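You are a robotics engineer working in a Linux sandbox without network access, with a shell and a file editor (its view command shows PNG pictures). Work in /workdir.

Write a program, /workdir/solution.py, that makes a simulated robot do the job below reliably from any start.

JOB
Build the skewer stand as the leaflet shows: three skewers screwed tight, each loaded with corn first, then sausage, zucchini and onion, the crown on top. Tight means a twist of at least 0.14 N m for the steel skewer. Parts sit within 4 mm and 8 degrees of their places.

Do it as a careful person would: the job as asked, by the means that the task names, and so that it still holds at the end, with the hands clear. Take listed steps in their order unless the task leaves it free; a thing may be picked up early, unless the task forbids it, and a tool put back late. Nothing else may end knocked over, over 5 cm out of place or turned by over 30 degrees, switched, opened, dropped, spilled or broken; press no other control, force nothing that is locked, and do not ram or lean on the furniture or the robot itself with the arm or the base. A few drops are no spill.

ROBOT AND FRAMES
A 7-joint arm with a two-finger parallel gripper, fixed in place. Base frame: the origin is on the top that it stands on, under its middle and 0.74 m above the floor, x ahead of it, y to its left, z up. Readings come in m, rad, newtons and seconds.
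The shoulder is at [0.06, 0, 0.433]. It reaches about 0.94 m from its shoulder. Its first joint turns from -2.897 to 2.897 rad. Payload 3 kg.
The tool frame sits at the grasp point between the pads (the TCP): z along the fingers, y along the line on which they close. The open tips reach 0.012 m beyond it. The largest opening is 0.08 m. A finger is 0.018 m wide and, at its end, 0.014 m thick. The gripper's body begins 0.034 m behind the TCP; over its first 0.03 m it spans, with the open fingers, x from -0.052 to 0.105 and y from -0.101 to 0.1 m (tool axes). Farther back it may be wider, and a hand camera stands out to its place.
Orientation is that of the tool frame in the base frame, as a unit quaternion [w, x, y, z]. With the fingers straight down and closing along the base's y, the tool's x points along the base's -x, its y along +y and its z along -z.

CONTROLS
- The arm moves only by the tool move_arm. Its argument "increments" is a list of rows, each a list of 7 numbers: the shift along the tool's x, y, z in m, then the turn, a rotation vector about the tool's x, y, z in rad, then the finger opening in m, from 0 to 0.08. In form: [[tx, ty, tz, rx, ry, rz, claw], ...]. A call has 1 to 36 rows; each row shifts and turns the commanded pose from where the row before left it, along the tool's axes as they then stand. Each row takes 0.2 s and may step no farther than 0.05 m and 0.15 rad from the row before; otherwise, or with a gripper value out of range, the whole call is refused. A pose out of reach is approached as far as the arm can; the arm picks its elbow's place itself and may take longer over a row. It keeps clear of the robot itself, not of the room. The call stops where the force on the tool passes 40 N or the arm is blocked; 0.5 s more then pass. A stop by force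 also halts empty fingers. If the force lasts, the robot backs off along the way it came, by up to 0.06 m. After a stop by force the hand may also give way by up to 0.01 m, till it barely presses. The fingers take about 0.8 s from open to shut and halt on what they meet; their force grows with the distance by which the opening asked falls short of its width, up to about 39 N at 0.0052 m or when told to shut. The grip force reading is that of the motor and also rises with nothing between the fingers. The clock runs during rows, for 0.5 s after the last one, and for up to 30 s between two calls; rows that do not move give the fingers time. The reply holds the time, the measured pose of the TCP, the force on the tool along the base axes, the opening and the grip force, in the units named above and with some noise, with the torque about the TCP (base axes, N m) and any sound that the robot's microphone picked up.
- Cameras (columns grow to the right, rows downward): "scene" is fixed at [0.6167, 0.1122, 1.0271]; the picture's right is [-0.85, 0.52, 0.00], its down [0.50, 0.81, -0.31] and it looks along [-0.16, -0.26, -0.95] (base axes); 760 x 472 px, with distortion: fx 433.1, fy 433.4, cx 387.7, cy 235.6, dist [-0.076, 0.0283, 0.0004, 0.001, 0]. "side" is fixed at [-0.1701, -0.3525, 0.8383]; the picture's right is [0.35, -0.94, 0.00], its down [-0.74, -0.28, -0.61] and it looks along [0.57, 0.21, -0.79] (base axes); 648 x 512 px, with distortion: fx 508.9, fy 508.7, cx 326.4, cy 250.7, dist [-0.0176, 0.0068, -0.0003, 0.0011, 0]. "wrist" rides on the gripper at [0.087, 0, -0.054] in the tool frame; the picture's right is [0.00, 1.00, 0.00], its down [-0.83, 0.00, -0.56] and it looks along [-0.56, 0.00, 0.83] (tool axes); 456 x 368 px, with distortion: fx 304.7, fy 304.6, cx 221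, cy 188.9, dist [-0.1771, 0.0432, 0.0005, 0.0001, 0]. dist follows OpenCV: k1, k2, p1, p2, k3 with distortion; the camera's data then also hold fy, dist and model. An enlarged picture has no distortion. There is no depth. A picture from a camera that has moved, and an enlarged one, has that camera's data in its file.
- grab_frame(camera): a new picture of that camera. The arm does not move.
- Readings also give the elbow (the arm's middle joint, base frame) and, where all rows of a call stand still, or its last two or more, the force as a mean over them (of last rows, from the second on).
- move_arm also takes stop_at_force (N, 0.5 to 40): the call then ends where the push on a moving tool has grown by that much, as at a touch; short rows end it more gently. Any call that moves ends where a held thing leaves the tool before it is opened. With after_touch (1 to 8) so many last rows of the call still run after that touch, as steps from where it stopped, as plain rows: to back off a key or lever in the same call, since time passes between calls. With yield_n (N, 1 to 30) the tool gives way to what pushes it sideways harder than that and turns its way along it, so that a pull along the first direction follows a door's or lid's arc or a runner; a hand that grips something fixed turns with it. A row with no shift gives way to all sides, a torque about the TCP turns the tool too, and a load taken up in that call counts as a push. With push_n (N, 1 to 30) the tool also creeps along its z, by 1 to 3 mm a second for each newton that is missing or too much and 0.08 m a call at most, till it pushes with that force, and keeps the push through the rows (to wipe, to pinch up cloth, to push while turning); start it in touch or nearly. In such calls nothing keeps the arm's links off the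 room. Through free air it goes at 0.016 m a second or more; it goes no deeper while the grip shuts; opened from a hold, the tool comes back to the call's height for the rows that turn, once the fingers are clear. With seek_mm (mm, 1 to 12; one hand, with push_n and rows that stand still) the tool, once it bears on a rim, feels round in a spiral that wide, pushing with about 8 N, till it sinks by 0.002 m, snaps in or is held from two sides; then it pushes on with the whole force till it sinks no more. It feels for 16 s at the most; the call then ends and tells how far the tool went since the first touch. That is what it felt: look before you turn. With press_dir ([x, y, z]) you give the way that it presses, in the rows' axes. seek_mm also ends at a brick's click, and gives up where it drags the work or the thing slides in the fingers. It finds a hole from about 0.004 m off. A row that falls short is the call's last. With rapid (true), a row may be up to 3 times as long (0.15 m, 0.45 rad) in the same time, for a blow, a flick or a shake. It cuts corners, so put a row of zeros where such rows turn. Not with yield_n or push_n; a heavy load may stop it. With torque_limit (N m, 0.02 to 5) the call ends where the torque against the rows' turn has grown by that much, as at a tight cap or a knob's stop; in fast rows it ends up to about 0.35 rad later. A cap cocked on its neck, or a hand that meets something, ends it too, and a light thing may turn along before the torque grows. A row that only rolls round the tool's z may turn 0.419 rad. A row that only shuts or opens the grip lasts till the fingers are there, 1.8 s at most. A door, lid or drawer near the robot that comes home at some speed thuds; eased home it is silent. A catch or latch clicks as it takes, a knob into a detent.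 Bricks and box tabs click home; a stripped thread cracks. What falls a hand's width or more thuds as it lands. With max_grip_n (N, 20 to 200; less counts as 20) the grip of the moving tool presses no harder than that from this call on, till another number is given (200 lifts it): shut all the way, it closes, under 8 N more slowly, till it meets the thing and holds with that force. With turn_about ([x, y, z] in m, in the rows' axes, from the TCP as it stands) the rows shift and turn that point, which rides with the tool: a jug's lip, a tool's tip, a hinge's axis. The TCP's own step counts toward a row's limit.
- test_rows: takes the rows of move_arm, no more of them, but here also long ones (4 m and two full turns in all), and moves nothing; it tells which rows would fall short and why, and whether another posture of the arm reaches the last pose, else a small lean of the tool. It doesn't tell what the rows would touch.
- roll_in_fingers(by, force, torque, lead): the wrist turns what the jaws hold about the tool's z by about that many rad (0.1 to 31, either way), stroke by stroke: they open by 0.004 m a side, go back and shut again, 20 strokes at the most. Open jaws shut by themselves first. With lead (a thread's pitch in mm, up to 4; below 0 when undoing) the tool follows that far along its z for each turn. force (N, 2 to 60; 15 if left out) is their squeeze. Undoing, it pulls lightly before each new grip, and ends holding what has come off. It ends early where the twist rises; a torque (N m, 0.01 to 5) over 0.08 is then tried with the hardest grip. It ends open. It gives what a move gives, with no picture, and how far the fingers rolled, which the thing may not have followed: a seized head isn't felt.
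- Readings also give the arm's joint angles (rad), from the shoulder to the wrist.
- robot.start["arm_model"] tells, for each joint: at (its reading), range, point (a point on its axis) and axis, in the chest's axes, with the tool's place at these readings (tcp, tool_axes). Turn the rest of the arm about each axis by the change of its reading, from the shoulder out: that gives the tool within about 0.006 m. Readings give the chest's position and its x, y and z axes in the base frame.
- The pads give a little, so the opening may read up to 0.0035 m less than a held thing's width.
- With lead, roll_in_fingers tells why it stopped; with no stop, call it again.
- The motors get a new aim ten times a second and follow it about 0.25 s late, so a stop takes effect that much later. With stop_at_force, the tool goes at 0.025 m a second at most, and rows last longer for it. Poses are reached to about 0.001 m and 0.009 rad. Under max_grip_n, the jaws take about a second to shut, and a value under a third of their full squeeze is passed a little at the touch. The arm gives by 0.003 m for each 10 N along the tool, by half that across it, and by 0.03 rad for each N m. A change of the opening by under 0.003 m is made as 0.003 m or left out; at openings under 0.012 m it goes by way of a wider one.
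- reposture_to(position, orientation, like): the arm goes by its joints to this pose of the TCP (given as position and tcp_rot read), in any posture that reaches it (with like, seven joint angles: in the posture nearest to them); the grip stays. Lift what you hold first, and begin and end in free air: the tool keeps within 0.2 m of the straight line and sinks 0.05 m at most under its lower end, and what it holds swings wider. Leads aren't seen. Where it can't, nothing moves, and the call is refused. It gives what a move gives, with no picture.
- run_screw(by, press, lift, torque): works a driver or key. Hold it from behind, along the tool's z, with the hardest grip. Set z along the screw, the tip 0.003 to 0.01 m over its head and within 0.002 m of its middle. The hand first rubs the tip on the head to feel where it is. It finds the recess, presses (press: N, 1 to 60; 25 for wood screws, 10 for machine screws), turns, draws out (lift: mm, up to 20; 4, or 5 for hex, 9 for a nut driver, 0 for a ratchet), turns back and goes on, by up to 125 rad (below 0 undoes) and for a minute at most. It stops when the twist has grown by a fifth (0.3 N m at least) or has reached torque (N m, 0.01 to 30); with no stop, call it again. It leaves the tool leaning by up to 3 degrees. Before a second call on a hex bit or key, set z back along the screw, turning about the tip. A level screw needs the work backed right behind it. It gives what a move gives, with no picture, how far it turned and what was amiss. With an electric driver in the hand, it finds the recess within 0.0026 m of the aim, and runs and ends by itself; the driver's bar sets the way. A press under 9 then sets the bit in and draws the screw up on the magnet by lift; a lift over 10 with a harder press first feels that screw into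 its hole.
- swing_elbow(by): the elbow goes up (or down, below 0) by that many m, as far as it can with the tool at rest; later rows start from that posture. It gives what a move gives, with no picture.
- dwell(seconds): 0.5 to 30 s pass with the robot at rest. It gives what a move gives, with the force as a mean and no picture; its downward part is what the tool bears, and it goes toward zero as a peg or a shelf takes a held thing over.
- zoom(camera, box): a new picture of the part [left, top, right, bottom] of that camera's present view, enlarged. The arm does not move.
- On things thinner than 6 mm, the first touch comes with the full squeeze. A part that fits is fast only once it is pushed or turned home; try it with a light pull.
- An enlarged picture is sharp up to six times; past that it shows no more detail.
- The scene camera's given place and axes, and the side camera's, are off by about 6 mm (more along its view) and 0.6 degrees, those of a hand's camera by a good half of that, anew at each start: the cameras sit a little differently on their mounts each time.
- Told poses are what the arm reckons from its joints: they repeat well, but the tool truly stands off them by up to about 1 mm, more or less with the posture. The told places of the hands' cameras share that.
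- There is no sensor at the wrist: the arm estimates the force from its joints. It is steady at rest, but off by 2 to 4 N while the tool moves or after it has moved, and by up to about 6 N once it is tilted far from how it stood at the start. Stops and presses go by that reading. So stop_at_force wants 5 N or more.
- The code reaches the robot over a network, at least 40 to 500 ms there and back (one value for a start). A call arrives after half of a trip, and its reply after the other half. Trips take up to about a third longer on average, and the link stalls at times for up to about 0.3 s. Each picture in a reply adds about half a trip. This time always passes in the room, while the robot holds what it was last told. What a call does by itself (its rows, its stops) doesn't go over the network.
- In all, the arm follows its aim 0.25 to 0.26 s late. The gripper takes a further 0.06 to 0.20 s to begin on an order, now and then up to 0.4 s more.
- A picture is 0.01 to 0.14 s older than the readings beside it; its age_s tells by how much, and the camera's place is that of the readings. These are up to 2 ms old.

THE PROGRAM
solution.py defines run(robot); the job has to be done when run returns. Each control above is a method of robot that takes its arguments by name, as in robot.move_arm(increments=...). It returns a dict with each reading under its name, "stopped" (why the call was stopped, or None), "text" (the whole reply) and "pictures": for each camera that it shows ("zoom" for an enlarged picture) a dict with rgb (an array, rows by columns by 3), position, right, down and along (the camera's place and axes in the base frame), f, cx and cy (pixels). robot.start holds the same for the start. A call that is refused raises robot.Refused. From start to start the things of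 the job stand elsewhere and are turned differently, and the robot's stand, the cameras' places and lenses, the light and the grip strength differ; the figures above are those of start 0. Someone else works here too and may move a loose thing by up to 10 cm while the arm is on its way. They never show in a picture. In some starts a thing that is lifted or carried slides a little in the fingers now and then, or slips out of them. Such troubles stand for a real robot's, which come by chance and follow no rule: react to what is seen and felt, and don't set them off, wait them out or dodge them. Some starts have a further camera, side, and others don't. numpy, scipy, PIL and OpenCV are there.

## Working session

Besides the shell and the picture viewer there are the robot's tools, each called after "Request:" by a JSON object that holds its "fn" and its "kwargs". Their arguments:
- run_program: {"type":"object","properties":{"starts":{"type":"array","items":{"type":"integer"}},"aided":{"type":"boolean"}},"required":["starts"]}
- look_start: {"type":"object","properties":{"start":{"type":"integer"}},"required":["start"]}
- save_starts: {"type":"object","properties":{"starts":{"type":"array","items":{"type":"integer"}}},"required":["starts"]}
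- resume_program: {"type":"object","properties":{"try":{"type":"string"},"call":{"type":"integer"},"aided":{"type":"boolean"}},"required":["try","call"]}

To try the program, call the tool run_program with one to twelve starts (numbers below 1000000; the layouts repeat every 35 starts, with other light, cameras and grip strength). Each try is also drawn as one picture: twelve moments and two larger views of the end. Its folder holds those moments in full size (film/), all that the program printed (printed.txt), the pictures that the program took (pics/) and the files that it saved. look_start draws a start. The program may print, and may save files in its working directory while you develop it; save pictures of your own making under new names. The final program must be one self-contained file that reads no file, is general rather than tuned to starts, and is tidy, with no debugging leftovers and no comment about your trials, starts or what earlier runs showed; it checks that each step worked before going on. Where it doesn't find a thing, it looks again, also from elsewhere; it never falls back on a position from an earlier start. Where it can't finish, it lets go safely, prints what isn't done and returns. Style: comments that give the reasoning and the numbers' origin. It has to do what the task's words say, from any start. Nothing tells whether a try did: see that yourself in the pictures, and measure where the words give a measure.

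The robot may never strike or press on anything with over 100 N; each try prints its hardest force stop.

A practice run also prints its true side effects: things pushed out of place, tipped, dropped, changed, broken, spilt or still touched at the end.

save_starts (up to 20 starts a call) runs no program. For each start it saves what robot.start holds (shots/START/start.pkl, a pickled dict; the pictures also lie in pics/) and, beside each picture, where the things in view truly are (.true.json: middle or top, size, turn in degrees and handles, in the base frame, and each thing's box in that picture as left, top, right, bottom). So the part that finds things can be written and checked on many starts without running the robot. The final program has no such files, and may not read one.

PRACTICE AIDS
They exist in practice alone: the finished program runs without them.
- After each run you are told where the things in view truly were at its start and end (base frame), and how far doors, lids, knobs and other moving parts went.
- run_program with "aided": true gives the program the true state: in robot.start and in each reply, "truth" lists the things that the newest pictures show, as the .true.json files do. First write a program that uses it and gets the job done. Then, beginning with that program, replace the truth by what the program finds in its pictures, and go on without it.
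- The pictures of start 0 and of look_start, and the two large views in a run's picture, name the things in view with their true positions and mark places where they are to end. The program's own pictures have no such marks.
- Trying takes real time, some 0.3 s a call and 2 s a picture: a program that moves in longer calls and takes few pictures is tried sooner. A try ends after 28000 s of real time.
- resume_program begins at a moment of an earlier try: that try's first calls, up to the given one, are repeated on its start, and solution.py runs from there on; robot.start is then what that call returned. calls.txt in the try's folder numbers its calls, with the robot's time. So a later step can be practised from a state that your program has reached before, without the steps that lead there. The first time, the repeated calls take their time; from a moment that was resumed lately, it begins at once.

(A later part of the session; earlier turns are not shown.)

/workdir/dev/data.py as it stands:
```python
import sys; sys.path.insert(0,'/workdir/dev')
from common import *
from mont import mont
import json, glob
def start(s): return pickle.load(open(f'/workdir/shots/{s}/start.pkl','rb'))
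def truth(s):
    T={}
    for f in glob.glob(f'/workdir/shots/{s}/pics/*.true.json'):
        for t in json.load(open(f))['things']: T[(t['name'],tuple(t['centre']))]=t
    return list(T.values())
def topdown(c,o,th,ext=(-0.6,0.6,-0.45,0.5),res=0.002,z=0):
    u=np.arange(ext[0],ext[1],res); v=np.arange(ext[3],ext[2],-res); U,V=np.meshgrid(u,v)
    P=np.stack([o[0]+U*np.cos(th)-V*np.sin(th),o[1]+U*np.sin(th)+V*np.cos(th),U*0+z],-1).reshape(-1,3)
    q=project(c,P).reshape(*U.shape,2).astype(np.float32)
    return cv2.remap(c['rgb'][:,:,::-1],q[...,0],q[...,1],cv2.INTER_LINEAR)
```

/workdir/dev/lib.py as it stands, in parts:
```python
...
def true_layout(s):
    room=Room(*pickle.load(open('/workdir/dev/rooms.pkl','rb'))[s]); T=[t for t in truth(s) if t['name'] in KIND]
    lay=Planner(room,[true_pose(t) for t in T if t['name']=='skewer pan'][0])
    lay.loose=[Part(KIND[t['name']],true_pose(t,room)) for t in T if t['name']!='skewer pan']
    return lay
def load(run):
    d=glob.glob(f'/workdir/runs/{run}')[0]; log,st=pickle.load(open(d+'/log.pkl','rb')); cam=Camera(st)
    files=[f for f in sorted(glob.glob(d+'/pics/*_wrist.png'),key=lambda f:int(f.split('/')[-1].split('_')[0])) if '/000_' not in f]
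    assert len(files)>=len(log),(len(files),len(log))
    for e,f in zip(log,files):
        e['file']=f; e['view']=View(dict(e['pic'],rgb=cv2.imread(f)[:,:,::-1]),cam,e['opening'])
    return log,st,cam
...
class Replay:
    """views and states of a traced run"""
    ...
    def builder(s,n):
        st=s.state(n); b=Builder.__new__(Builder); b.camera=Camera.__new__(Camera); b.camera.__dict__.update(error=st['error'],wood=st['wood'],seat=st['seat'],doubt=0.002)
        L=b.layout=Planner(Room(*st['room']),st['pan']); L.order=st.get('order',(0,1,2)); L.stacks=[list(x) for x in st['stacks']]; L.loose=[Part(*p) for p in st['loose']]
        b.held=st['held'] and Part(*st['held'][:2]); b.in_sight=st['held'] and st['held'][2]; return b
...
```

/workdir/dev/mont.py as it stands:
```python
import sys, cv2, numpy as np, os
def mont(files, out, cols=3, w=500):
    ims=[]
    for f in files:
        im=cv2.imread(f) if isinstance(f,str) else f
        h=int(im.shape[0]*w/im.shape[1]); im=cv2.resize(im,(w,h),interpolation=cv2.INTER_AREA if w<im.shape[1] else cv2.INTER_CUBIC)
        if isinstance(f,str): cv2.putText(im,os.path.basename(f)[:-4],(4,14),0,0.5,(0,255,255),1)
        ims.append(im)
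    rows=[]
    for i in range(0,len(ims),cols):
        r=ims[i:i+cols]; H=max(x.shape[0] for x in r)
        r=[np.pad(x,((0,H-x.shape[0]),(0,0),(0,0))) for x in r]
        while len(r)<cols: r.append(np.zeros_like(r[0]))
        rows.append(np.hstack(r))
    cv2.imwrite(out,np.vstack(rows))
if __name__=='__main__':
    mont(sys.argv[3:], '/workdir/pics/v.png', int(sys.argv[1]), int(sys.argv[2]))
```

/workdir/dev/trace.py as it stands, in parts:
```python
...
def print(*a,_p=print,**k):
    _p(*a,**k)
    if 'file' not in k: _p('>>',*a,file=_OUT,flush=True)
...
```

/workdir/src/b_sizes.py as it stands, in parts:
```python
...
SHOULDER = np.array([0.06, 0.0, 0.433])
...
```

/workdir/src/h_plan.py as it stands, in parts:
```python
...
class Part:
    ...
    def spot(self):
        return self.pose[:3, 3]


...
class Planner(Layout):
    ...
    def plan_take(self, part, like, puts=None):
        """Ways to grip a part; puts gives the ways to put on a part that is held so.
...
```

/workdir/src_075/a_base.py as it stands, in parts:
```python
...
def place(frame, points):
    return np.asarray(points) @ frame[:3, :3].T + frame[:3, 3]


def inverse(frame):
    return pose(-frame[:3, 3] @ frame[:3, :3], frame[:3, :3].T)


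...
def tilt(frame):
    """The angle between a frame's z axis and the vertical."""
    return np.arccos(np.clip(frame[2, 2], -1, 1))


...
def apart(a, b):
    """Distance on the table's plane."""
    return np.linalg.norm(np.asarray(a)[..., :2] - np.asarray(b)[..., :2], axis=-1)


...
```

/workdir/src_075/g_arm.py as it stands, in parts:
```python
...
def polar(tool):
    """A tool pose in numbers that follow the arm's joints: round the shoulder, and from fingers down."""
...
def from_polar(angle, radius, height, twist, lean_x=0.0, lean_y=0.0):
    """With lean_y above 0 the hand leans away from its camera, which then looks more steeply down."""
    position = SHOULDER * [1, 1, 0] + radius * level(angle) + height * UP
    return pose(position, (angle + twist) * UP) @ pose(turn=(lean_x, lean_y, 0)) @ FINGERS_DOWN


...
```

Request:
{"fn": "run_program", "kwargs": {"starts": [163,171,174,184,185,186,187,188,189,190,191,192], "aided": true}}

```text
start 163: the program ran to its end; ended at 1983 s after 770 calls; force stops 0; side effects: none; picture: runs/077_start163/film.png
truly, at the start (base frame, m): skewer pan middle [0.27, -0.331, 0.013], turned 176.0 degrees; corn wheel middle [0.577, -0.319, 0.023], turned 67.0 degrees; sausage slice middle [0.508, -0.091, 0.013], turned -159.0 degrees; zucchini slice middle [0.355, -0.122, 0.011], turned -177.0 degrees; onion slice middle [0.435, -0.383, 0.021], turned -88.0 degrees; corn wheel middle [0.23, -0.135, 0.014], turned 140.0 degrees; sausage slice middle [0.448, -0.232, 0.022], turned 28.0 degrees; zucchini slice middle [0.594, -0.403, 0.02], turned 133.0 degrees; onion slice middle [0.503, -0.396, 0.021], turned -89.0 degrees; corn wheel middle [0.666, -0.231, 0.014], turned 152.0 degrees; sausage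 slice middle [0.677, -0.496, 0.013], turned -161.0 degrees; zucchini slice middle [0.427, -0.09, 0.011], turned 19.0 degrees; onion slice middle [0.569, -0.536, 0.012], turned 75.0 degrees; skewer crown middle [0.098, -0.21, 0.017], turned -155.0 degrees; steel skewer middle [0.118, -0.377, 0.078], turned -142.0 degrees; steel skewer middle [0.064, -0.368, 0.078], turned 163.0 degrees
truly, at the end (base frame, m): skewer pan middle [0.272, -0.302, 0.013], turned 175.0 degrees; corn wheel middle [0.577, -0.319, 0.023], turned 67.0 degrees; sausage slice middle [0.508, -0.091, 0.013], turned -159.0 degrees; zucchini slice middle [0.355, -0.122, 0.011], turned -177.0 degrees; onion slice middle [0.435, -0.383, 0.021], turned -88.0 degrees; corn wheel middle [0.23, -0.135, 0.014], turned 140.0 degrees; sausage slice middle [0.448, -0.232, 0.022], turned 28.0 degrees; zucchini slice middle [0.594, -0.403, 0.02], turned 133.0 degrees; onion slice middle [0.503, -0.396, 0.021], turned -89.0 degrees; corn wheel middle [0.666, -0.231, 0.014], turned 152.0 degrees; sausage slice middle [0.677, -0.496, 0.013], turned -161.0 degrees; zucchini slice middle [0.427, -0.09, 0.011], turned 19.0 degrees; onion slice middle [0.569, -0.536, 0.012], turned 75.0 degrees; skewer crown middle [0.098, -0.21, 0.017], turned -155.0 degrees; steel skewer middle [0.568, -0.124, 0.014], turned 115.0 degrees; steel skewer middle [0.237, -0.289, 0.092], turned -106.0 degrees
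draw [0.0001 0.03   0.    ] 0.026175443601568857
Try 1 to screw on skewer 1 failed: stopped in row 15: the held thing left the tool; the commanded pose is now the measured one
Try 1 to screw on skewer 3 failed: stopped in row 14: the held thing left the tool; the commanded pose is now the measured one
Try 2 to screw on skewer 3 failed: no skewer is to be seen
Try 3 to screw on skewer 3 failed: no skewer is to be seen
Try 4 to screw on skewer 3 failed: no skewer is to be seen
Try 5 to screw on skewer 3 failed: no skewer is to be seen
Try 6 to screw on skewer 3 failed: no skewer is to be seen
Try 7 to screw on skewer 3 failed: no skewer is to be seen
Try 8 to screw on skewer 3 failed: no skewer is to be seen
Not done: screw on skewer 3, tighten skewer 3, put corn on skewer 1, put corn on skewer 2, put corn on skewer 3, put sausage on skewer 1, put sausage on skewer 2, put sausage on skewer 3, put zucchini on skewer 1, put zucchini on skewer 2, put zucchini on skewer 3, put onion on skewer 1, put onion on skewer 2, put onion on skewer 3, put the crown on.

start 171: the program ran to its end; ended at 1062 s after 593 calls; force stops 0; side effects: none; picture: runs/077_start171/film.png
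truly, at the start (base frame, m): skewer pan middle [0.33, -0.313, 0.013], turned 180.0 degrees; corn wheel middle [0.679, -0.07, 0.014], turned 152.0 degrees; sausage slice middle [0.553, -0.196, 0.022], turned 137.0 degrees; zucchini slice middle [0.3, -0.133, 0.011], turned 115.0 degrees; onion slice middle [0.604, -0.567, 0.012], turned -73.0 degrees; corn wheel middle [0.72, -0.173, 0.014], turned -57.0 degrees; sausage slice middle [0.556, -0.409, 0.022], turned 87.0 degrees; zucchini slice middle [0.337, -0.451, 0.011], turned -167.0 degrees; onion slice middle [0.725, -0.333, 0.012], turned -152.0 degrees; corn wheel middle [0.486, -0.345, 0.023], turned -79.0 degrees; sausage slice middle [0.726, -0.52, 0.013], turned 152.0 degrees; zucchini slice middle [0.465, -0.071, 0.011], turned -122.0 degrees; onion slice middle [0.48, -0.446, 0.021], turned -49.0 degrees; skewer crown middle [0.135, -0.193, 0.017], turned -168.0 degrees; steel skewer middle [0.211, -0.422, 0.078], turned 170.0 degrees; steel skewer middle [0.14, -0.44, 0.078], turned 162.0 degrees
truly, at the end (base frame, m): skewer pan middle [0.329, -0.31, 0.013], turned -180.0 degrees; corn wheel middle [0.366, -0.301, 0.046], turned 55.0 degrees; sausage slice middle [0.33, -0.363, 0.073], turned -102.0 degrees; zucchini slice middle [0.33, -0.364, 0.097], turned 120.0 degrees; onion slice middle [0.33, -0.364, 0.12], turned 151.0 degrees; corn wheel middle [0.33, -0.365, 0.046], turned 33.0 degrees; sausage slice middle [0.293, -0.301, 0.073], turned 170.0 degrees; zucchini slice middle [0.293, -0.302, 0.097], turned -76.0 degrees; onion slice middle [0.366, -0.301, 0.12], turned -121.0 degrees; corn wheel middle [0.293, -0.301, 0.046], turned -5.0 degrees; sausage slice middle [0.366, -0.3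, 0.073], turned 71.0 degrees; zucchini slice middle [0.366, -0.301, 0.097], turned 163.0 degrees; onion slice middle [0.293, -0.301, 0.12], turned -139.0 degrees; skewer crown middle [0.329, -0.333, 0.149], turned -180.0 degrees; steel skewer middle [0.293, -0.301, 0.092], turned 43.0 degrees; steel skewer middle [0.33, -0.364, 0.092], turned -48.0 degrees
Try 1 to put corn on skewer 1 failed: the corn does not look as it should
Try 1 to put onion on skewer 1 failed: stopped in row 6: the held thing left the tool; the commanded pose is now the measured one
The stand is built.

start 174: the program ran to its end; ended at 1148 s after 514 calls; force stops 0; side effects: none; picture: runs/077_start174/film.png
truly, at the start (base frame, m): skewer pan middle [0.339, 0.11, 0.013], turned 38.0 degrees; corn wheel middle [0.655, 0.227, 0.023], turned 112.0 degrees; sausage slice middle [0.796, 0.224, 0.013], turned -42.0 degrees; zucchini slice middle [0.59, 0.405, 0.011], turned -140.0 degrees; onion slice middle [0.703, 0.152, 0.019], turned -85.0 degrees; corn wheel middle [0.51, 0.289, 0.023], turned -122.0 degrees; sausage slice middle [0.458, -0.042, 0.013], turned 154.0 degrees; zucchini slice middle [0.421, 0.252, 0.02], turned -155.0 degrees; onion slice middle [0.502, 0.059, 0.012], turned -21.0 degrees; corn wheel middle [0.359, 0.397, 0.014], turned -17.0 degrees; sausage slice middle [0.703, 0.315, 0.013], turned 92.0 degrees; zucchini slice middle [0.51, 0.493, 0.011], turned 89.0 degrees; onion slice middle [0.534, 0.207, 0.021], turned 177.0 degrees; skewer crown middle [0.24, -0.031, 0.017], turned -138.0 degrees; steel skewer middle [0.381, -0.089, 0.078], turned -153.0 degrees; steel skewer middle [0.327, -0.132, 0.078], turned -111.0 degrees
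truly, at the end (base frame, m): skewer pan middle [0.334, 0.112, 0.013], turned 38.0 degrees; corn wheel middle [0.367, 0.126, 0.046], turned 165.0 degrees; sausage slice middle [0.796, 0.224, 0.013], turned -42.0 degrees; zucchini slice middle [0.59, 0.405, 0.011], turned -140.0 degrees; onion slice middle [0.703, 0.152, 0.019], turned -85.0 degrees; corn wheel middle [0.312, 0.082, 0.046], turned -121.0 degrees; sausage slice middle [0.311, 0.082, 0.073], turned 67.0 degrees; zucchini slice middle [0.421, 0.252, 0.02], turned -155.0 degrees; onion slice middle [0.502, 0.059, 0.012], turned -21.0 degrees; corn wheel middle [0.3, 0.154, 0.046], turned -52.0 degrees; sausage slice middle [0.669, 0.394, 0.013], turned 100.0 degrees; zucchini slice middle [0.51, 0.493, 0.011], turned 89.0 degrees; onion slice middle [0.534, 0.207, 0.021], turned 177.0 degrees; skewer crown middle [0.24, -0.031, 0.017], turned -138.0 degrees; steel skewer middle [0.311, 0.082, 0.092], turned -85.0 degrees; steel skewer middle [0.3, 0.154, 0.092], turned -5.0 degrees
Try 1 to put sausage on skewer 2 failed: the sausage does not look as it should
pull sausage None
Try 2 to put sausage on skewer 2 failed: there is no way to reach the sausage
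pull sausage None
Try 3 to put sausage on skewer 2 failed: there is no way to reach the sausage
pull sausage [ 0.0161 -0.0886  0.    ]
Try 4 to put sausage on skewer 2 failed: there is no way to reach the sausage
pull sausage None
Try 5 to put sausage on skewer 2 failed: there is no way to reach the sausage
pull sausage None
Try 6 to put sausage on skewer 2 failed: there is no way to reach the sausage
pull sausage [-0.0128 -0.0586  0.    ]
Try 7 to put sausage on skewer 2 failed: there is no way to reach the sausage
pull sausage None
Try 8 to put sausage on skewer 2 failed: there is no way to reach the sausage
Not done: put sausage on skewer 2, put sausage on skewer 3, put zucchini on skewer 1, put zucchini on skewer 2, put zucchini on skewer 3, put onion on skewer 1, put onion on skewer 2, put onion on skewer 3, put the crown on.

start 184: the program ran to its end; ended at 1192 s after 575 calls; force stops 0; side effects: none; picture: runs/077_start184/film.png
truly, at the start (base frame, m): skewer pan middle [0.32, -0.313, 0.013], turned -169.0 degrees; corn wheel middle [0.628, -0.225, 0.023], turned 180.0 degrees; sausage slice middle [0.729, -0.353, 0.013], turned 123.0 degrees; zucchini slice middle [0.642, -0.116, 0.011], turned -27.0 degrees; onion slice middle [0.621, -0.476, 0.021], turned -65.0 degrees; corn wheel middle [0.5, -0.299, 0.023], turned -88.0 degrees; sausage slice middle [0.385, -0.461, 0.013], turned -109.0 degrees; zucchini slice middle [0.541, -0.113, 0.011], turned 71.0 degrees; onion slice middle [0.553, -0.445, 0.021], turned -89.0 degrees; corn wheel middle [0.467, -0.198, 0.023], turned -179.0 degrees; sausage slice middle [0.495, -0.441, 0.022], turned -151.0 degrees; zucchini slice middle [0.707, -0.463, 0.011], turned 176.0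 degrees; onion slice middle [0.56, -0.236, 0.021], turned 94.0 degrees; skewer crown middle [0.143, -0.276, 0.017], turned 173.0 degrees; steel skewer middle [0.176, -0.417, 0.078], turned 156.0 degrees; steel skewer middle [0.115, -0.403, 0.078], turned -164.0 degrees
truly, at the end (base frame, m): skewer pan middle [0.32, -0.312, 0.013], turned -169.0 degrees; corn wheel middle [0.354, -0.296, 0.046], turned 33.0 degrees; sausage slice middle [0.353, -0.296, 0.073], turned -130.0 degrees; zucchini slice middle [0.329, -0.364, 0.097], turned -2.0 degrees; onion slice middle [0.353, -0.296, 0.12], turned 80.0 degrees; corn wheel middle [0.282, -0.309, 0.046], turned -18.0 degrees; sausage slice middle [0.282, -0.309, 0.073], turned -38.0 degrees; zucchini slice middle [0.282, -0.309, 0.097], turned 6.0 degrees; onion slice middle [0.33, -0.365, 0.12], turned 80.0 degrees; corn wheel middle [0.329, -0.364, 0.046], turned 169.0 degrees; sausage slice middle [0.33, -0.364, 0.073], turned -8.0 degrees; zucchini slice middle [0.353, -0.296, 0.097], turned -47.0 degrees; onion slice middle [0.282, -0.309, 0.12], turned -38.0 degrees; skewer crown middle [0.324, -0.334, 0.149], turned -169.0 degrees; steel skewer middle [0.282, -0.309, 0.092], turned -43.0 degrees; steel skewer middle [0.329, -0.364, 0.092], turned -19.0 degrees
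Try 1 to put the crown on failed: stopped in row 4: the held thing left the tool; the commanded pose is now the measured one
The stand is built.

start 185: the program ran to its end; ended at 1003 s after 570 calls; force stops 0; side effects: none; picture: runs/077_start185/film.png
truly, at the start (base frame, m): skewer pan middle [0.344, -0.277, 0.013], turned -178.0 degrees; corn wheel middle [0.602, -0.073, 0.014], turned -136.0 degrees; sausage slice middle [0.376, -0.409, 0.013], turned -92.0 degrees; zucchini slice middle [0.705, -0.192, 0.011], turned 113.0 degrees; onion slice middle [0.669, -0.509, 0.012], turned 5.0 degrees; corn wheel middle [0.606, -0.152, 0.023], turned -95.0 degrees; sausage slice middle [0.621, -0.329, 0.022], turned 60.0 degrees; zucchini slice middle [0.72, -0.304, 0.011], turned 83.0 degrees; onion slice middle [0.494, -0.087, 0.012], turned 22.0 degrees; corn wheel middle [0.382, -0.097, 0.014], turned -57.0 degrees; sausage slice middle [0.605, -0.481, 0.013], turned -65.0 degrees; zucchini slice middle [0.597, -0.221, 0.02], turned -25.0 degrees; onion slice middle [0.529, -0.321, 0.021], turned -90.0 degrees; skewer crown middle [0.113, -0.178, 0.017], turned -156.0 degrees; steel skewer middle [0.202, -0.4, 0.078], turned -165.0 degrees; steel skewer middle [0.134, -0.356, 0.078], turned -152.0 degrees
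truly, at the end (base frame, m): skewer pan middle [0.343, -0.276, 0.013], turned -178.0 degrees; corn wheel middle [0.379, -0.265, 0.046], turned -82.0 degrees; zucchini slice middle [0.344, -0.329, 0.097], turned -154.0 degrees; onion slice middle [0.379, -0.265, 0.12], turned 71.0 degrees; corn wheel middle [0.344, -0.33, 0.046], turned 72.0 degrees; sausage slice middle [0.344, -0.329, 0.073], turned 20.0 degrees; zucchini slice middle [0.378, -0.265, 0.097], turned -167.0 degrees; onion slice middle [0.344, -0.33, 0.12], turned -14.0 degrees; corn wheel middle [0.306, -0.268, 0.046], turned -101.0 degrees; sausage slice middle [0.379, -0.266, 0.073], turned -118.0 degrees; zucchini slice middle [0.305, -0.267, 0.097], turned 14.0 degrees; onion slice middle [0.306, -0.268, 0.12], turned -89.0 degrees; skewer crown middle [0.343, -0.298, 0.149], turned -179.0 degrees; steel skewer middle [0.306, -0.267, 0.092], turned -148.0 degrees; steel skewer middle [0.344, -0.329, 0.092], turned -91.0 degrees; steel skewer middle [0.379, -0.265, 0.092], turned 18.0 degrees
Try 1 to put onion on skewer 1 failed: the onion does not look as it should
The stand is built.

start 186: the program ran to its end; ended at 1221 s after 720 calls; force stops 0; side effects: none; picture: runs/077_start186/film.png
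truly, at the start (base frame, m): skewer pan middle [0.377, -0.297, 0.013], turned -176.0 degrees; corn wheel middle [0.748, -0.22, 0.014], turned 16.0 degrees; sausage slice middle [0.658, -0.517, 0.013], turned -176.0 degrees; zucchini slice middle [0.756, -0.293, 0.011], turned -93.0 degrees; onion slice middle [0.721, -0.384, 0.019], turned -2.0 degrees; corn wheel middle [0.52, -0.313, 0.023], turned -14.0 degrees; sausage slice middle [0.558, -0.092, 0.013], turned 5.0 degrees; zucchini slice middle [0.768, -0.133, 0.011], turned 49.0 degrees; onion slice middle [0.663, -0.244, 0.021], turned 106.0 degrees; corn wheel middle [0.608, -0.175, 0.023], turned -2.0 degrees; sausage slice middle [0.682, -0.083, 0.013], turned -56.0 degrees; zucchini slice middle [0.364, -0.113, 0.011], turned 59.0 degrees; onion slice middle [0.572, -0.242, 0.021], turned 7.0 degrees; skewer crown middle [0.153, -0.258, 0.017], turned 178.0 degrees; steel skewer middle [0.244, -0.341, 0.078], turned -156.0 degrees; steel skewer middle [0.24, -0.412, 0.078], turned -175.0 degrees
truly, at the end (base frame, m): skewer pan middle [0.38, -0.295, 0.013], turned -175.0 degrees; corn wheel middle [0.415, -0.282, 0.046], turned -9.0 degrees; sausage slice middle [0.415, -0.282, 0.073], turned 172.0 degrees; zucchini slice middle [0.384, -0.349, 0.097], turned -7.0 degrees; onion slice middle [0.416, -0.282, 0.12], turned 35.0 degrees; corn wheel middle [0.342, -0.289, 0.046], turned 9.0 degrees; sausage slice middle [0.343, -0.289, 0.073], turned 33.0 degrees; zucchini slice middle [0.416, -0.283, 0.097], turned -13.0 degrees; onion slice middle [0.385, -0.349, 0.12], turned -136.0 degrees; corn wheel middle [0.384, -0.348, 0.046], turned 175.0 degrees; sausage slice middle [0.384, -0.348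, 0.073], turned 10.0 degrees; zucchini slice middle [0.343, -0.289, 0.097], turned 131.0 degrees; onion slice middle [0.343, -0.289, 0.12], turned -153.0 degrees; skewer crown middle [0.382, -0.317, 0.149], turned -175.0 degrees; steel skewer middle [0.343, -0.289, 0.092], turned 14.0 degrees; steel skewer middle [0.385, -0.349, 0.092], turned -88.0 degrees
Try 1 to screw on skewer 1 failed: stopped in row 4: the held thing left the tool; the commanded pose is now the measured one
Try 1 to put corn on skewer 1 failed: stopped in row 5: the held thing left the tool; the commanded pose is now the measured one
Try 1 to put sausage on skewer 2 failed: there is no way to reach the sausage
pull sausage [-0.0044  0.0598  0.    ]
Try 2 to put sausage on skewer 2 failed: the sausage does not look as it should
pull sausage [0.034  0.0833 0.    ]
Try 1 to put zucchini on skewer 3 failed: the zucchini has slid in the fingers
The stand is built.

start 187: the program ran to its end; ended at 1162 s after 586 calls; force stops 0; side effects: none; picture: runs/077_start187/film.png
truly, at the start (base frame, m): skewer pan middle [0.33, -0.313, 0.013], turned 180.0 degrees; corn wheel middle [0.71, -0.151, 0.014], turned -156.0 degrees; sausage slice middle [0.727, -0.44, 0.013], turned -50.0 degrees; zucchini slice middle [0.552, -0.248, 0.02], turned -177.0 degrees; onion slice middle [0.472, -0.423, 0.021], turned 174.0 degrees; corn wheel middle [0.545, -0.011, 0.014], turned -147.0 degrees; sausage slice middle [0.33, -0.446, 0.013], turned 169.0 degrees; zucchini slice middle [0.395, -0.028, 0.011], turned 77.0 degrees; onion slice middle [0.603, -0.581, 0.012], turned 10.0 degrees; corn wheel middle [0.482, -0.225, 0.023], turned -100.0 degrees; sausage slice middle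 [0.735, -0.496, 0.013], turned -175.0 degrees; zucchini slice middle [0.48, -0.298, 0.02], turned -83.0 degrees; onion slice middle [0.717, -0.363, 0.012], turned 24.0 degrees; skewer crown middle [0.255, -0.113, 0.017], turned 10.0 degrees; steel skewer middle [0.199, -0.367, 0.078], turned 167.0 degrees; steel skewer middle [0.108, -0.366, 0.078], turned 160.0 degrees
truly, at the end (base frame, m): skewer pan middle [0.33, -0.31, 0.013], turned -180.0 degrees; corn wheel middle [0.367, -0.3, 0.046], turned 145.0 degrees; sausage slice middle [0.331, -0.364, 0.073], turned 41.0 degrees; zucchini slice middle [0.33, -0.363, 0.097], turned -55.0 degrees; onion slice middle [0.294, -0.301, 0.12], turned 24.0 degrees; corn wheel middle [0.33, -0.365, 0.046], turned -26.0 degrees; sausage slice middle [0.294, -0.301, 0.073], turned -152.0 degrees; zucchini slice middle [0.367, -0.3, 0.097], turned 107.0 degrees; onion slice middle [0.33, -0.364, 0.12], turned -140.0 degrees; corn wheel middle [0.293, -0.301, 0.046], turned -77.0 degrees; sausage slice middle [0.366, -0.3, 0.073], turned 104.0 degrees; zucchini slice middle [0.294, -0.301, 0.097], turned -152.0 degrees; onion slice middle [0.367, -0.301, 0.12], turned 129.0 degrees; skewer crown middle [0.339, -0.316, 0.149], turned -59.0 degrees; steel skewer middle [0.294, -0.301, 0.092], turned -152.0 degrees; steel skewer middle [0.366, -0.301, 0.092], turned -64.0 degrees
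pull onion [0.0018 0.06   0.    ]
The stand is built.

start 188: the program ran to its end; ended at 973 s after 584 calls; force stops 0; side effects: none; picture: runs/077_start188/film.png
truly, at the start (base frame, m): skewer pan middle [0.28, -0.313, 0.013], turned 180.0 degrees; corn wheel middle [0.578, -0.225, 0.023], turned 180.0 degrees; sausage slice middle [0.409, -0.343, 0.022], turned -83.0 degrees; zucchini slice middle [0.644, -0.573, 0.011], turned -176.0 degrees; onion slice middle [0.428, -0.222, 0.021], turned -33.0 degrees; corn wheel middle [0.35, -0.095, 0.014], turned -15.0 degrees; sausage slice middle [0.464, -0.463, 0.022], turned -17.0 degrees; zucchini slice middle [0.662, -0.169, 0.011], turned 37.0 degrees; onion slice middle [0.238, -0.455, 0.012], turned 7.0 degrees; corn wheel middle [0.67, -0.413, 0.014], turned -55.0 degrees; sausage slice middle [0.455, -0.118, 0.013], turned 64.0 degrees; zucchini slice middle [0.504, -0.242, 0.02], turned -70.0 degrees; onion slice middle [0.655, -0.298, 0.012], turned 115.0 degrees; skewer crown middle [0.119, -0.239, 0.017], turned 156.0 degrees; steel skewer middle [0.117, -0.43, 0.078], turned -162.0 degrees; steel skewer middle [0.057, -0.443, 0.078], turned -177.0 degrees
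truly, at the end (base frame, m): skewer pan middle [0.283, -0.314, 0.013], turned -178.0 degrees; corn wheel middle [0.246, -0.306, 0.046], turned 166.0 degrees; sausage slice middle [0.319, -0.304, 0.073], turned -157.0 degrees; zucchini slice middle [0.285, -0.368, 0.097], turned -71.0 degrees; onion slice middle [0.247, -0.307, 0.12], turned -39.0 degrees; corn wheel middle [0.32, -0.304, 0.046], turned -103.0 degrees; sausage slice middle [0.246, -0.306, 0.073], turned -66.0 degrees; zucchini slice middle [0.247, -0.306, 0.097], turned 7.0 degrees; onion slice middle [0.32, -0.304, 0.12], turned 24.0 degrees; corn wheel middle [0.285, -0.368, 0.046], turned 28.0 degrees; sausage slice middle [0.285, -0.368, 0.073], turned -154.0 degrees; zucchini slice middle [0.32, -0.304, 0.097], turned -78.0 degrees; onion slice middle [0.285, -0.367, 0.12], turned -155.0 degrees; skewer crown middle [0.284, -0.336, 0.149], turned -179.0 degrees; steel skewer middle [0.319, -0.304, 0.092], turned 72.0 degrees; steel skewer middle [0.247, -0.306, 0.092], turned -34.0 degrees
Try 1 to put sausage on skewer 2 failed: the sausage does not look as it should
The stand is built.

start 189: the program ran to its end; ended at 1125 s after 618 calls; force stops 0; side effects: none; picture: runs/077_start189/film.png
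truly, at the start (base frame, m): skewer pan middle [0.305, 0.389, 0.013], turned -91.0 degrees; corn wheel middle [0.482, 0.717, 0.014], turned -99.0 degrees; sausage slice middle [0.356, 0.669, 0.022], turned -40.0 degrees; zucchini slice middle [0.362, 0.776, 0.011], turned -57.0 degrees; onion slice middle [0.557, 0.633, 0.012], turned -177.0 degrees; corn wheel middle [0.06, 0.607, 0.014], turned 29.0 degrees; sausage slice middle [0.094, 0.456, 0.013], turned 117.0 degrees; zucchini slice middle [0.032, 0.701, 0.011], turned -20.0 degrees; onion slice middle [0.27, 0.601, 0.021], turned 148.0 degrees; corn wheel middle [0.175, 0.532, 0.023], turned -10.0 degrees; sausage slice middle [0.253, 0.723, 0.019], turned 142.0 degrees; zucchini slice middle [0.086, 0.373, 0.011], turned 115.0 degrees; onion slice middle [0.395, 0.53, 0.021], turned 41.0 degrees; skewer crown middle [0.199, 0.156, 0.017], turned -110.0 degrees; steel skewer middle [0.396, 0.222, 0.078], turned -53.0 degrees; steel skewer middle [0.344, 0.162, 0.078], turned -104.0 degrees
truly, at the end (base frame, m): skewer pan middle [0.302, 0.391, 0.013], turned -90.0 degrees; corn wheel middle [0.293, 0.427, 0.046], turned 176.0 degrees; sausage slice middle [0.355, 0.391, 0.073], turned 107.0 degrees; zucchini slice middle [0.355, 0.391, 0.097], turned 13.0 degrees; onion slice middle [0.292, 0.428, 0.12], turned -47.0 degrees; corn wheel middle [0.355, 0.391, 0.046], turned 144.0 degrees; sausage slice middle [0.292, 0.355, 0.073], turned 61.0 degrees; zucchini slice middle [0.292, 0.428, 0.097], turned 39.0 degrees; onion slice middle [0.355, 0.39, 0.12], turned -92.0 degrees; corn wheel middle [0.292, 0.354, 0.046], turned -25.0 degrees; sausage slice middle [0.293, 0.427, 0.073], turned -108.0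 degrees; zucchini slice middle [0.292, 0.355, 0.097], turned -11.0 degrees; onion slice middle [0.292, 0.355, 0.12], turned 86.0 degrees; skewer crown middle [0.324, 0.39, 0.149], turned -91.0 degrees; steel skewer middle [0.292, 0.355, 0.092], turned 171.0 degrees; steel skewer middle [0.355, 0.391, 0.092], turned -51.0 degrees
pull onion [-0.0868  0.0237  0.    ]
Try 1 to put onion on skewer 3 failed: stopped in row 4: the held thing left the tool; the commanded pose is now the measured one
The stand is built.

start 190: the program ran to its end; ended at 1156 s after 583 calls; force stops 0; side effects: none; picture: runs/077_start190/film.png
truly, at the start (base frame, m): skewer pan middle [0.349, -0.094, 0.013], turned -134.0 degrees; corn wheel middle [0.583, -0.057, 0.023], turned -138.0 degrees; sausage slice middle [0.37, 0.116, 0.019], turned -148.0 degrees; zucchini slice middle [0.8, -0.018, 0.011], turned 23.0 degrees; onion slice middle [0.675, 0.138, 0.012], turned -149.0 degrees; corn wheel middle [0.327, 0.255, 0.014], turned -4.0 degrees; sausage slice middle [0.52, -0.014, 0.022], turned 96.0 degrees; zucchini slice middle [0.532, -0.111, 0.02], turned -25.0 degrees; onion slice middle [0.48, -0.163, 0.012], turned -133.0 degrees; corn wheel middle [0.524, 0.172, 0.023], turned -6.0 degrees; sausage slice middle [0.276, 0.036, 0.013], turned 50.0 degrees; zucchini slice middle [0.574, 0.246, 0.011], turned 26.0 degrees; onion slice middle [0.728, -0.103, 0.012], turned 165.0 degrees; skewer crown middle [0.158, -0.248, 0.017], turned -129.0 degrees; steel skewer middle [0.389, -0.239, 0.078], turned -153.0 degrees; steel skewer middle [0.298, -0.33, 0.078], turned -157.0 degrees
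truly, at the end (base frame, m): skewer pan middle [0.346, -0.094, 0.013], turned -136.0 degrees; corn wheel middle [0.313, -0.112, 0.046], turned -110.0 degrees; sausage slice middle [0.365, -0.061, 0.073], turned 69.0 degrees; zucchini slice middle [0.366, -0.061, 0.097], turned 105.0 degrees; onion slice middle [0.366, -0.062, 0.12], turned -136.0 degrees; corn wheel middle [0.365, -0.062, 0.046], turned -49.0 degrees; sausage slice middle [0.383, -0.132, 0.073], turned 80.0 degrees; zucchini slice middle [0.313, -0.112, 0.097], turned -101.0 degrees; onion slice middle [0.313, -0.111, 0.12], turned -141.0 degrees; corn wheel middle [0.383, -0.132, 0.046], turned -46.0 degrees; sausage slice middle [0.314, -0.112, 0.073], turned -12.0 degrees; zucchini slice middle [0.383, -0.132, 0.097], turned 98.0 degrees; onion slice middle [0.384, -0.132, 0.12], turned 53.0 degrees; skewer crown middle [0.357, -0.092, 0.149], turned -17.0 degrees; steel skewer middle [0.314, -0.112, 0.092], turned -94.0 degrees; steel skewer middle [0.383, -0.132, 0.092], turned -15.0 degrees
pull zucchini [-0.0201 -0.0222  0.    ]
The stand is built.

start 191: the program ran to its end; ended at 1153 s after 559 calls; force stops 0; side effects: none; picture: runs/077_start191/film.png
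truly, at the start (base frame, m): skewer pan middle [0.345, 0.317, 0.013], turned -76.0 degrees; corn wheel middle [0.23, 0.655, 0.023], turned -89.0 degrees; sausage slice middle [0.393, 0.721, 0.013], turned 151.0 degrees; zucchini slice middle [0.286, 0.536, 0.02], turned 97.0 degrees; onion slice middle [0.377, 0.625, 0.021], turned 48.0 degrees; corn wheel middle [0.419, 0.527, 0.023], turned 165.0 degrees; sausage slice middle [0.357, 0.489, 0.022], turned -119.0 degrees; zucchini slice middle [0.16, 0.389, 0.011], turned 92.0 degrees; onion slice middle [0.546, 0.602, 0.012], turned -122.0 degrees; corn wheel middle [0.026, 0.422, 0.014], turned 79.0 degrees; sausage slice middle [0.272, 0.731, 0.013], turned 89.0 degrees; zucchini slice middle [0.072, 0.545, 0.011], turned 98.0 degrees; onion slice middle [0.48, 0.717, 0.012], turned 33.0 degrees; skewer crown middle [0.235, 0.105, 0.017], turned -109.0 degrees; steel skewer middle [0.425, 0.173, 0.078], turned -73.0 degrees; steel skewer middle [0.345, 0.05, 0.078], turned -84.0 degrees
truly, at the end (base frame, m): skewer pan middle [0.342, 0.315, 0.013], turned -77.0 degrees; corn wheel middle [0.324, 0.349, 0.046], turned 19.0 degrees; sausage slice middle [0.394, 0.327, 0.073], turned -164.0 degrees; zucchini slice middle [0.394, 0.327, 0.097], turned 118.0 degrees; onion slice middle [0.34, 0.277, 0.12], turned 128.0 degrees; corn wheel middle [0.34, 0.278, 0.046], turned -115.0 degrees; sausage slice middle [0.34, 0.277, 0.073], turned -63.0 degrees; zucchini slice middle [0.34, 0.278, 0.097], turned 37.0 degrees; onion slice middle [0.393, 0.327, 0.12], turned 116.0 degrees; corn wheel middle [0.393, 0.327, 0.046], turned -165.0 degrees; sausage slice middle [0.325, 0.349, 0.073], turned -175.0 degrees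; zucchini slice middle [0.325, 0.349, 0.097], turned -124.0 degrees; onion slice middle [0.324, 0.349, 0.12], turned 93.0 degrees; skewer crown middle [0.364, 0.321, 0.149], turned -77.0 degrees; steel skewer middle [0.341, 0.278, 0.092], turned 156.0 degrees; steel skewer middle [0.394, 0.327, 0.092], turned -34.0 degrees
The stand is built.

start 192: the program ran to its end; ended at 977 s after 552 calls; force stops 0; side effects: none; picture: runs/077_start192/film.png
truly, at the start (base frame, m): skewer pan middle [0.473, -0.004, 0.013], turned -126.0 degrees; corn wheel middle [0.792, 0.236, 0.014], turned 39.0 degrees; sausage slice middle [0.402, 0.216, 0.013], turned -137.0 degrees; zucchini slice middle [0.704, 0.305, 0.011], turned -138.0 degrees; onion slice middle [0.863, 0.132, 0.012], turned -110.0 degrees; corn wheel middle [0.628, 0.157, 0.023], turned -158.0 degrees; sausage slice middle [0.686, 0.085, 0.022], turned -21.0 degrees; zucchini slice middle [0.625, 0.377, 0.011], turned 29.0 degrees; onion slice middle [0.692, 0.2, 0.021], turned -19.0 degrees; corn wheel middle [0.331, 0.073, 0.014], turned -79.0 degrees; sausage slice middle [0.634, 0.058, 0.022], turned -47.0 degrees; zucchini slice middle [0.499, 0.35, 0.011], turned -31.0 degrees; onion slice middle [0.84, 0.015, 0.012], turned 154.0 degrees; skewer crown middle [0.32, -0.115, 0.017], turned -140.0 degrees; steel skewer middle [0.44, -0.165, 0.078], turned -156.0 degrees; steel skewer middle [0.365, -0.208, 0.078], turned -109.0 degrees
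truly, at the end (base frame, m): skewer pan middle [0.471, -0.003, 0.013], turned -126.0 degrees; corn wheel middle [0.484, 0.032, 0.046], turned 138.0 degrees; sausage slice middle [0.484, 0.032, 0.073], turned 6.0 degrees; zucchini slice middle [0.515, -0.035, 0.097], turned -38.0 degrees; onion slice middle [0.485, 0.032, 0.12], turned -49.0 degrees; corn wheel middle [0.515, -0.035, 0.046], turned -81.0 degrees; sausage slice middle [0.515, -0.035, 0.073], turned 91.0 degrees; zucchini slice middle [0.485, 0.032, 0.097], turned -88.0 degrees; onion slice middle [0.441, -0.027, 0.12], turned 59.0 degrees; corn wheel middle [0.441, -0.027, 0.046], turned -48.0 degrees; sausage slice middle [0.441, -0.027, 0.073], turned -31.0 degrees; zucchini slice middle [0.442, -0.027, 0.097], turned 30.0 degrees; onion slice middle [0.514, -0.034, 0.12], turned -115.0 degrees; skewer crown middle [0.489, -0.016, 0.149], turned -126.0 degrees; steel skewer middle [0.442, -0.027, 0.092], turned 26.0 degrees; steel skewer middle [0.514, -0.034, 0.092], turned -32.0 degrees
Try 1 to put sausage on skewer 2 failed: the sausage does not look as it should
The stand is built.
```

```bash
cd /workdir && grep -n "LOAD sausage 1" runs/077_start174/trace.txt | head -1; sed -n '/LOAD sausage 1/,$p' runs/077_start174/trace.txt | cut -c1-200 | head -60; cd dev; cat > t153.py <<'EOF'
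from lib import *
R=Replay('077_start174')
for n in sorted(R.states):
    if n>395:
        st=R.states[n]; print(n,[(P[:3,3].round(3).tolist(),round(float(np.degrees(tilt(P)))),round(float(b),2)) for k,P,b in st['loose'] if k=='sausage'])
EOF
python3 t153.py | awk '{k=$0; sub(/^[0-9]+ /,"",k); if(k!=p)print; p=k}' | cut -c1-220 | head -40
```

```text
96:437/873 LOAD sausage 1
437/873 LOAD sausage 1
442/882   locate 2 sausage False [0.702 0.313 0.   ] tilt 4 true-est [-33.4  80.1  -0. ] tilt 0
>> Try 1 to put sausage on skewer 2 failed: the sausage does not look as it should
452/895   follow_pan [0.1 0.1] 0.10 deg true-est [1.  0.6 0. ] tilt 0
452/895 LOAD sausage 1
>> pull sausage None
>> Try 2 to put sausage on skewer 2 failed: there is no way to reach the sausage
461/935   follow_pan [-0.2  0.1] 0.00 deg true-est [1.1 0.5 0. ] tilt 0
461/935 LOAD sausage 1
>> pull sausage None
>> Try 3 to put sausage on skewer 2 failed: there is no way to reach the sausage
470/974   follow_pan [-0.  0.] -0.00 deg true-est [1.2 0.5 0. ] tilt 0
470/974 LOAD sausage 1
>> pull sausage [ 0.0161 -0.0886  0.    ]
473/994   elbow 0.40 -> 0.18 q3 -0.25 [ 0.2 -0.2  0.4]
>> Try 4 to put sausage on skewer 2 failed: there is no way to reach the sausage
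483/1006   follow_pan [-0.1 -0.4] 0.02 deg true-est [1.3 0.8 0. ] tilt 0
483/1006 LOAD sausage 1
>> pull sausage None
>> Try 5 to put sausage on skewer 2 failed: there is no way to reach the sausage
492/1045   follow_pan [-0.1  0.1] -0.01 deg true-est [1.3 0.8 0. ] tilt 0
492/1045 LOAD sausage 1
>> pull sausage None
>> Try 6 to put sausage on skewer 2 failed: there is no way to reach the sausage
501/1084   follow_pan [ 0.  -0.1] 0.12 deg true-est [1.3 0.8 0. ] tilt 0
501/1084 LOAD sausage 1
>> pull sausage [-0.0128 -0.0586  0.    ]
>> Try 7 to put sausage on skewer 2 failed: there is no way to reach the sausage
513/1116   follow_pan [-0.   0.1] -0.10 deg true-est [1.3 0.8 0. ] tilt 0
513/1116 LOAD sausage 1
>> pull sausage None
>> Try 8 to put sausage on skewer 2 failed: there is no way to reach the sausage
>> Not done: put sausage on skewer 2, put sausage on skewer 3, put zucchini on skewer 1, put zucchini on skewer 2, put zucchini on skewer 3, put onion on skewer 1, put onion on skewer 2, put onion on 
514/1148 END real 958 cpu 222
399 [([0.455, -0.042, 0.0], 0, 1.0), ([0.703, 0.31, 0.0], 0, 1.0), ([0.793, 0.221, 0.0], 0, 1.0)]
404 [([0.457, -0.042, 0.0], 0, 1.0), ([0.703, 0.31, 0.0], 0, 1.0), ([0.793, 0.221, 0.0], 0, 1.0)]
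407 [([0.458, -0.041, 0.0], 0, 1.0), ([0.703, 0.31, 0.0], 0, 1.0), ([0.793, 0.221, 0.0], 0, 1.0)]
411 [([0.703, 0.31, 0.0], 0, 1.0), ([0.793, 0.221, 0.0], 0, 1.0)]
442 [([0.702, 0.313, 0.0], 4, 1.0), ([0.793, 0.221, 0.0], 0, 1.0)]
447 [([0.702, 0.313, 0.0], 4, 0.4), ([0.793, 0.221, 0.0], 0, 1.0), ([0.668, 0.39, 0.0], 0, 1.0)]
465 [([0.702, 0.313, 0.0], 4, 0.4), ([0.793, 0.221, 0.0], 0, 1.0), ([0.66, 0.386, 0.0], 0, 1.0)]
475 [([0.793, 0.221, 0.0], 0, 1.0), ([0.668, 0.394, 0.0], 0, 1.0)]
496 [([0.793, 0.221, 0.0], 0, 1.0), ([0.66, 0.385, 0.0], 0, 1.0)]
505 [([0.793, 0.221, 0.0], 0, 1.0), ([0.668, 0.393, 0.0], 0, 1.0)]
```

View /workdir/runs/077_start174/film.png

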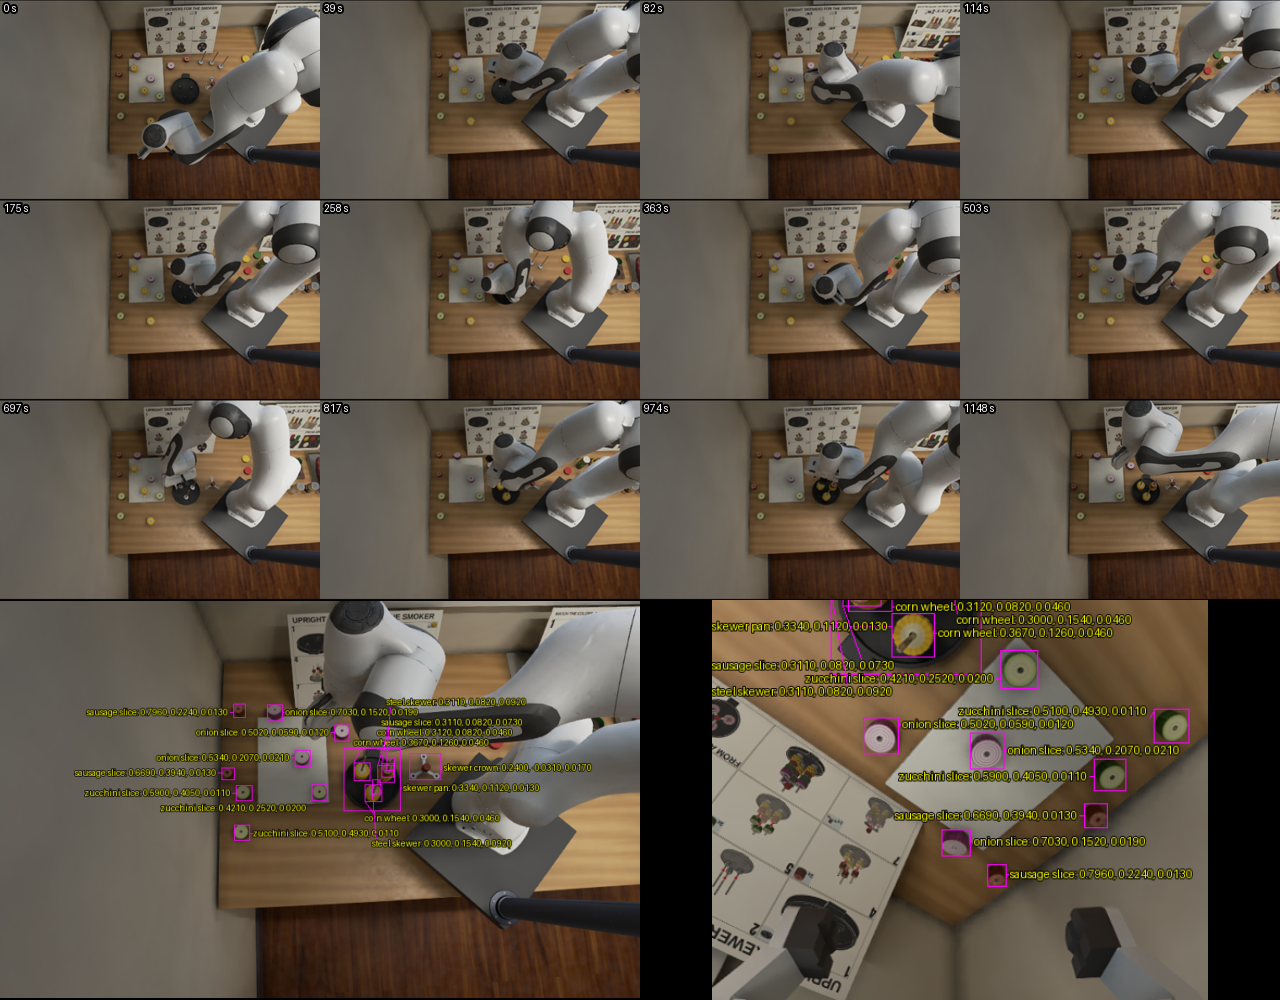

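```bash
cd /workdir/dev; cat > t154.py <<'EOF'
from lib import *
import time, lib
R=Replay('077_start174'); b=R.builder(476); L=b.layout; like=from_polar(0.4,0.35,0.21,0.3)
for p in L.loose: print(p.kind,p.spot.round(3),round(p.belief,2),'table xy',place(inverse(L.room.corner),p.spot).round(3),'r %.3f'%apart(p.spot,SHOULDER))
print('shoulder',place(inverse(L.room.corner),SHOULDER).round(3))
T=true_layout(174%35); print('true wall', place(inverse(T.room.corner),[0.669,0.394,0]).round(3))
lib.best_first=lambda plans: sorted(plans,key=lambda p:-p.merit)
for p in [p for p in L.loose if p.kind=='sausage']:
    t=time.time(); P=L.plan_take(p,like); print(p.spot,[(round(q.gap,4),round(q.merit,4),np.round(polar(q.path[0]),2)) for q in P[:3]],time.time()-t)
    M=copy(L); M.loose=[p]; P=M.plan_take(p,like); print(' alone',[(round(q.gap,4),round(q.merit,4),np.round(polar(q.path[0]),2)) for q in P[:3]])
F=pickle.load(open(R.dir+'/full.pkl','rb'))[1]
for k,(name,a,o) in enumerate(F):
    if name=='test_rows' and k>450: print(k+1,o['text'][:300])
EOF
python3 t154.py
```

```text
zucchini [0.419 0.254 0.009] 1.0 table xy [0.472 0.301 0.009] r 0.440
onion [0.501 0.059 0.   ] 1.0 table xy [0.275 0.381 0.   ] r 0.445
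onion [0.534 0.207 0.009] 1.0 table xy [0.356 0.252 0.009] r 0.518
zucchini [0.506 0.49  0.   ] 1.0 table xy [0.577 0.073 0.   ] r 0.662
crown [ 0.247 -0.012  0.   ] 1.0 table xy [0.404 0.611 0.   ] r 0.187
zucchini [0.588 0.402 0.   ] 1.0 table xy [0.457 0.077 0.   ] r 0.664
sausage [0.793 0.221 0.   ] 1.0 table xy [0.185 0.059 0.   ] r 0.765
onion [0.698 0.155 0.007] 1.0 table xy [0.204 0.173 0.007] r 0.657
corn [0.141 0.389 0.   ] 0.08 table xy [0.763 0.403 0.   ] r 0.398
sausage [0.668 0.394 0.   ] 1.0 table xy [0.395 0.026 0.   ] r 0.724
shoulder [0.544 0.735 0.433]
true wall [0.394 0.027 0.   ]
[0.7927 0.2214 0.    ] [(np.float64(0.0135), np.float64(0.0121), array([ 0.29,  0.77,  0.02,  0.49, -0.  , -0.15])), (np.float64(0.0135), np.float64(0.0121), array([ 0.29,  0.77,  0.02,  0.49, -0.  , -0.15])), (np.float64(0.0135), np.float64(0.0121), array([ 0.29,  0.77,  0.02,  0.49, -0.  , -0.15]))] 0.255687952041626
 alone [(np.float64(0.0135), np.float64(0.0121), array([ 0.29,  0.77,  0.02,  0.49, -0.  , -0.15])), (np.float64(0.0135), np.float64(0.0121), array([ 0.29,  0.77,  0.02,  0.49, -0.  , -0.15])), (np.float64(0.0135), np.float64(0.0121), array([ 0.29,  0.77,  0.02,  0.49, -0.  , -0.15]))]
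[0.668  0.3937 0.    ] [(np.float64(-0.0034), np.float64(-0.0097), array([ 0.57,  0.72,  0.02,  0.47,  0.  , -0.45])), (np.float64(-0.0034), np.float64(-0.0097), array([ 0.57,  0.72,  0.02,  0.47,  0.  , -0.45])), (np.float64(-0.0034), np.float64(-0.0097), array([ 0.57,  0.72,  0.02,  0.47,  0.  , -0.45]))] 0.6185717582702637
 alone [(np.float64(-0.0034), np.float64(-0.0097), array([ 0.57,  0.72,  0.02,  0.47,  0.  , -0.45])), (np.float64(-0.0034), np.float64(-0.0097), array([ 0.57,  0.72,  0.02,  0.47,  0.  , -0.45])), (np.float64(-0.0034), np.float64(-0.0097), array([ 0.57,  0.72,  0.02,  0.47,  0.  , -0.45]))]
471 every row is in reach
502 every row is in reach
```

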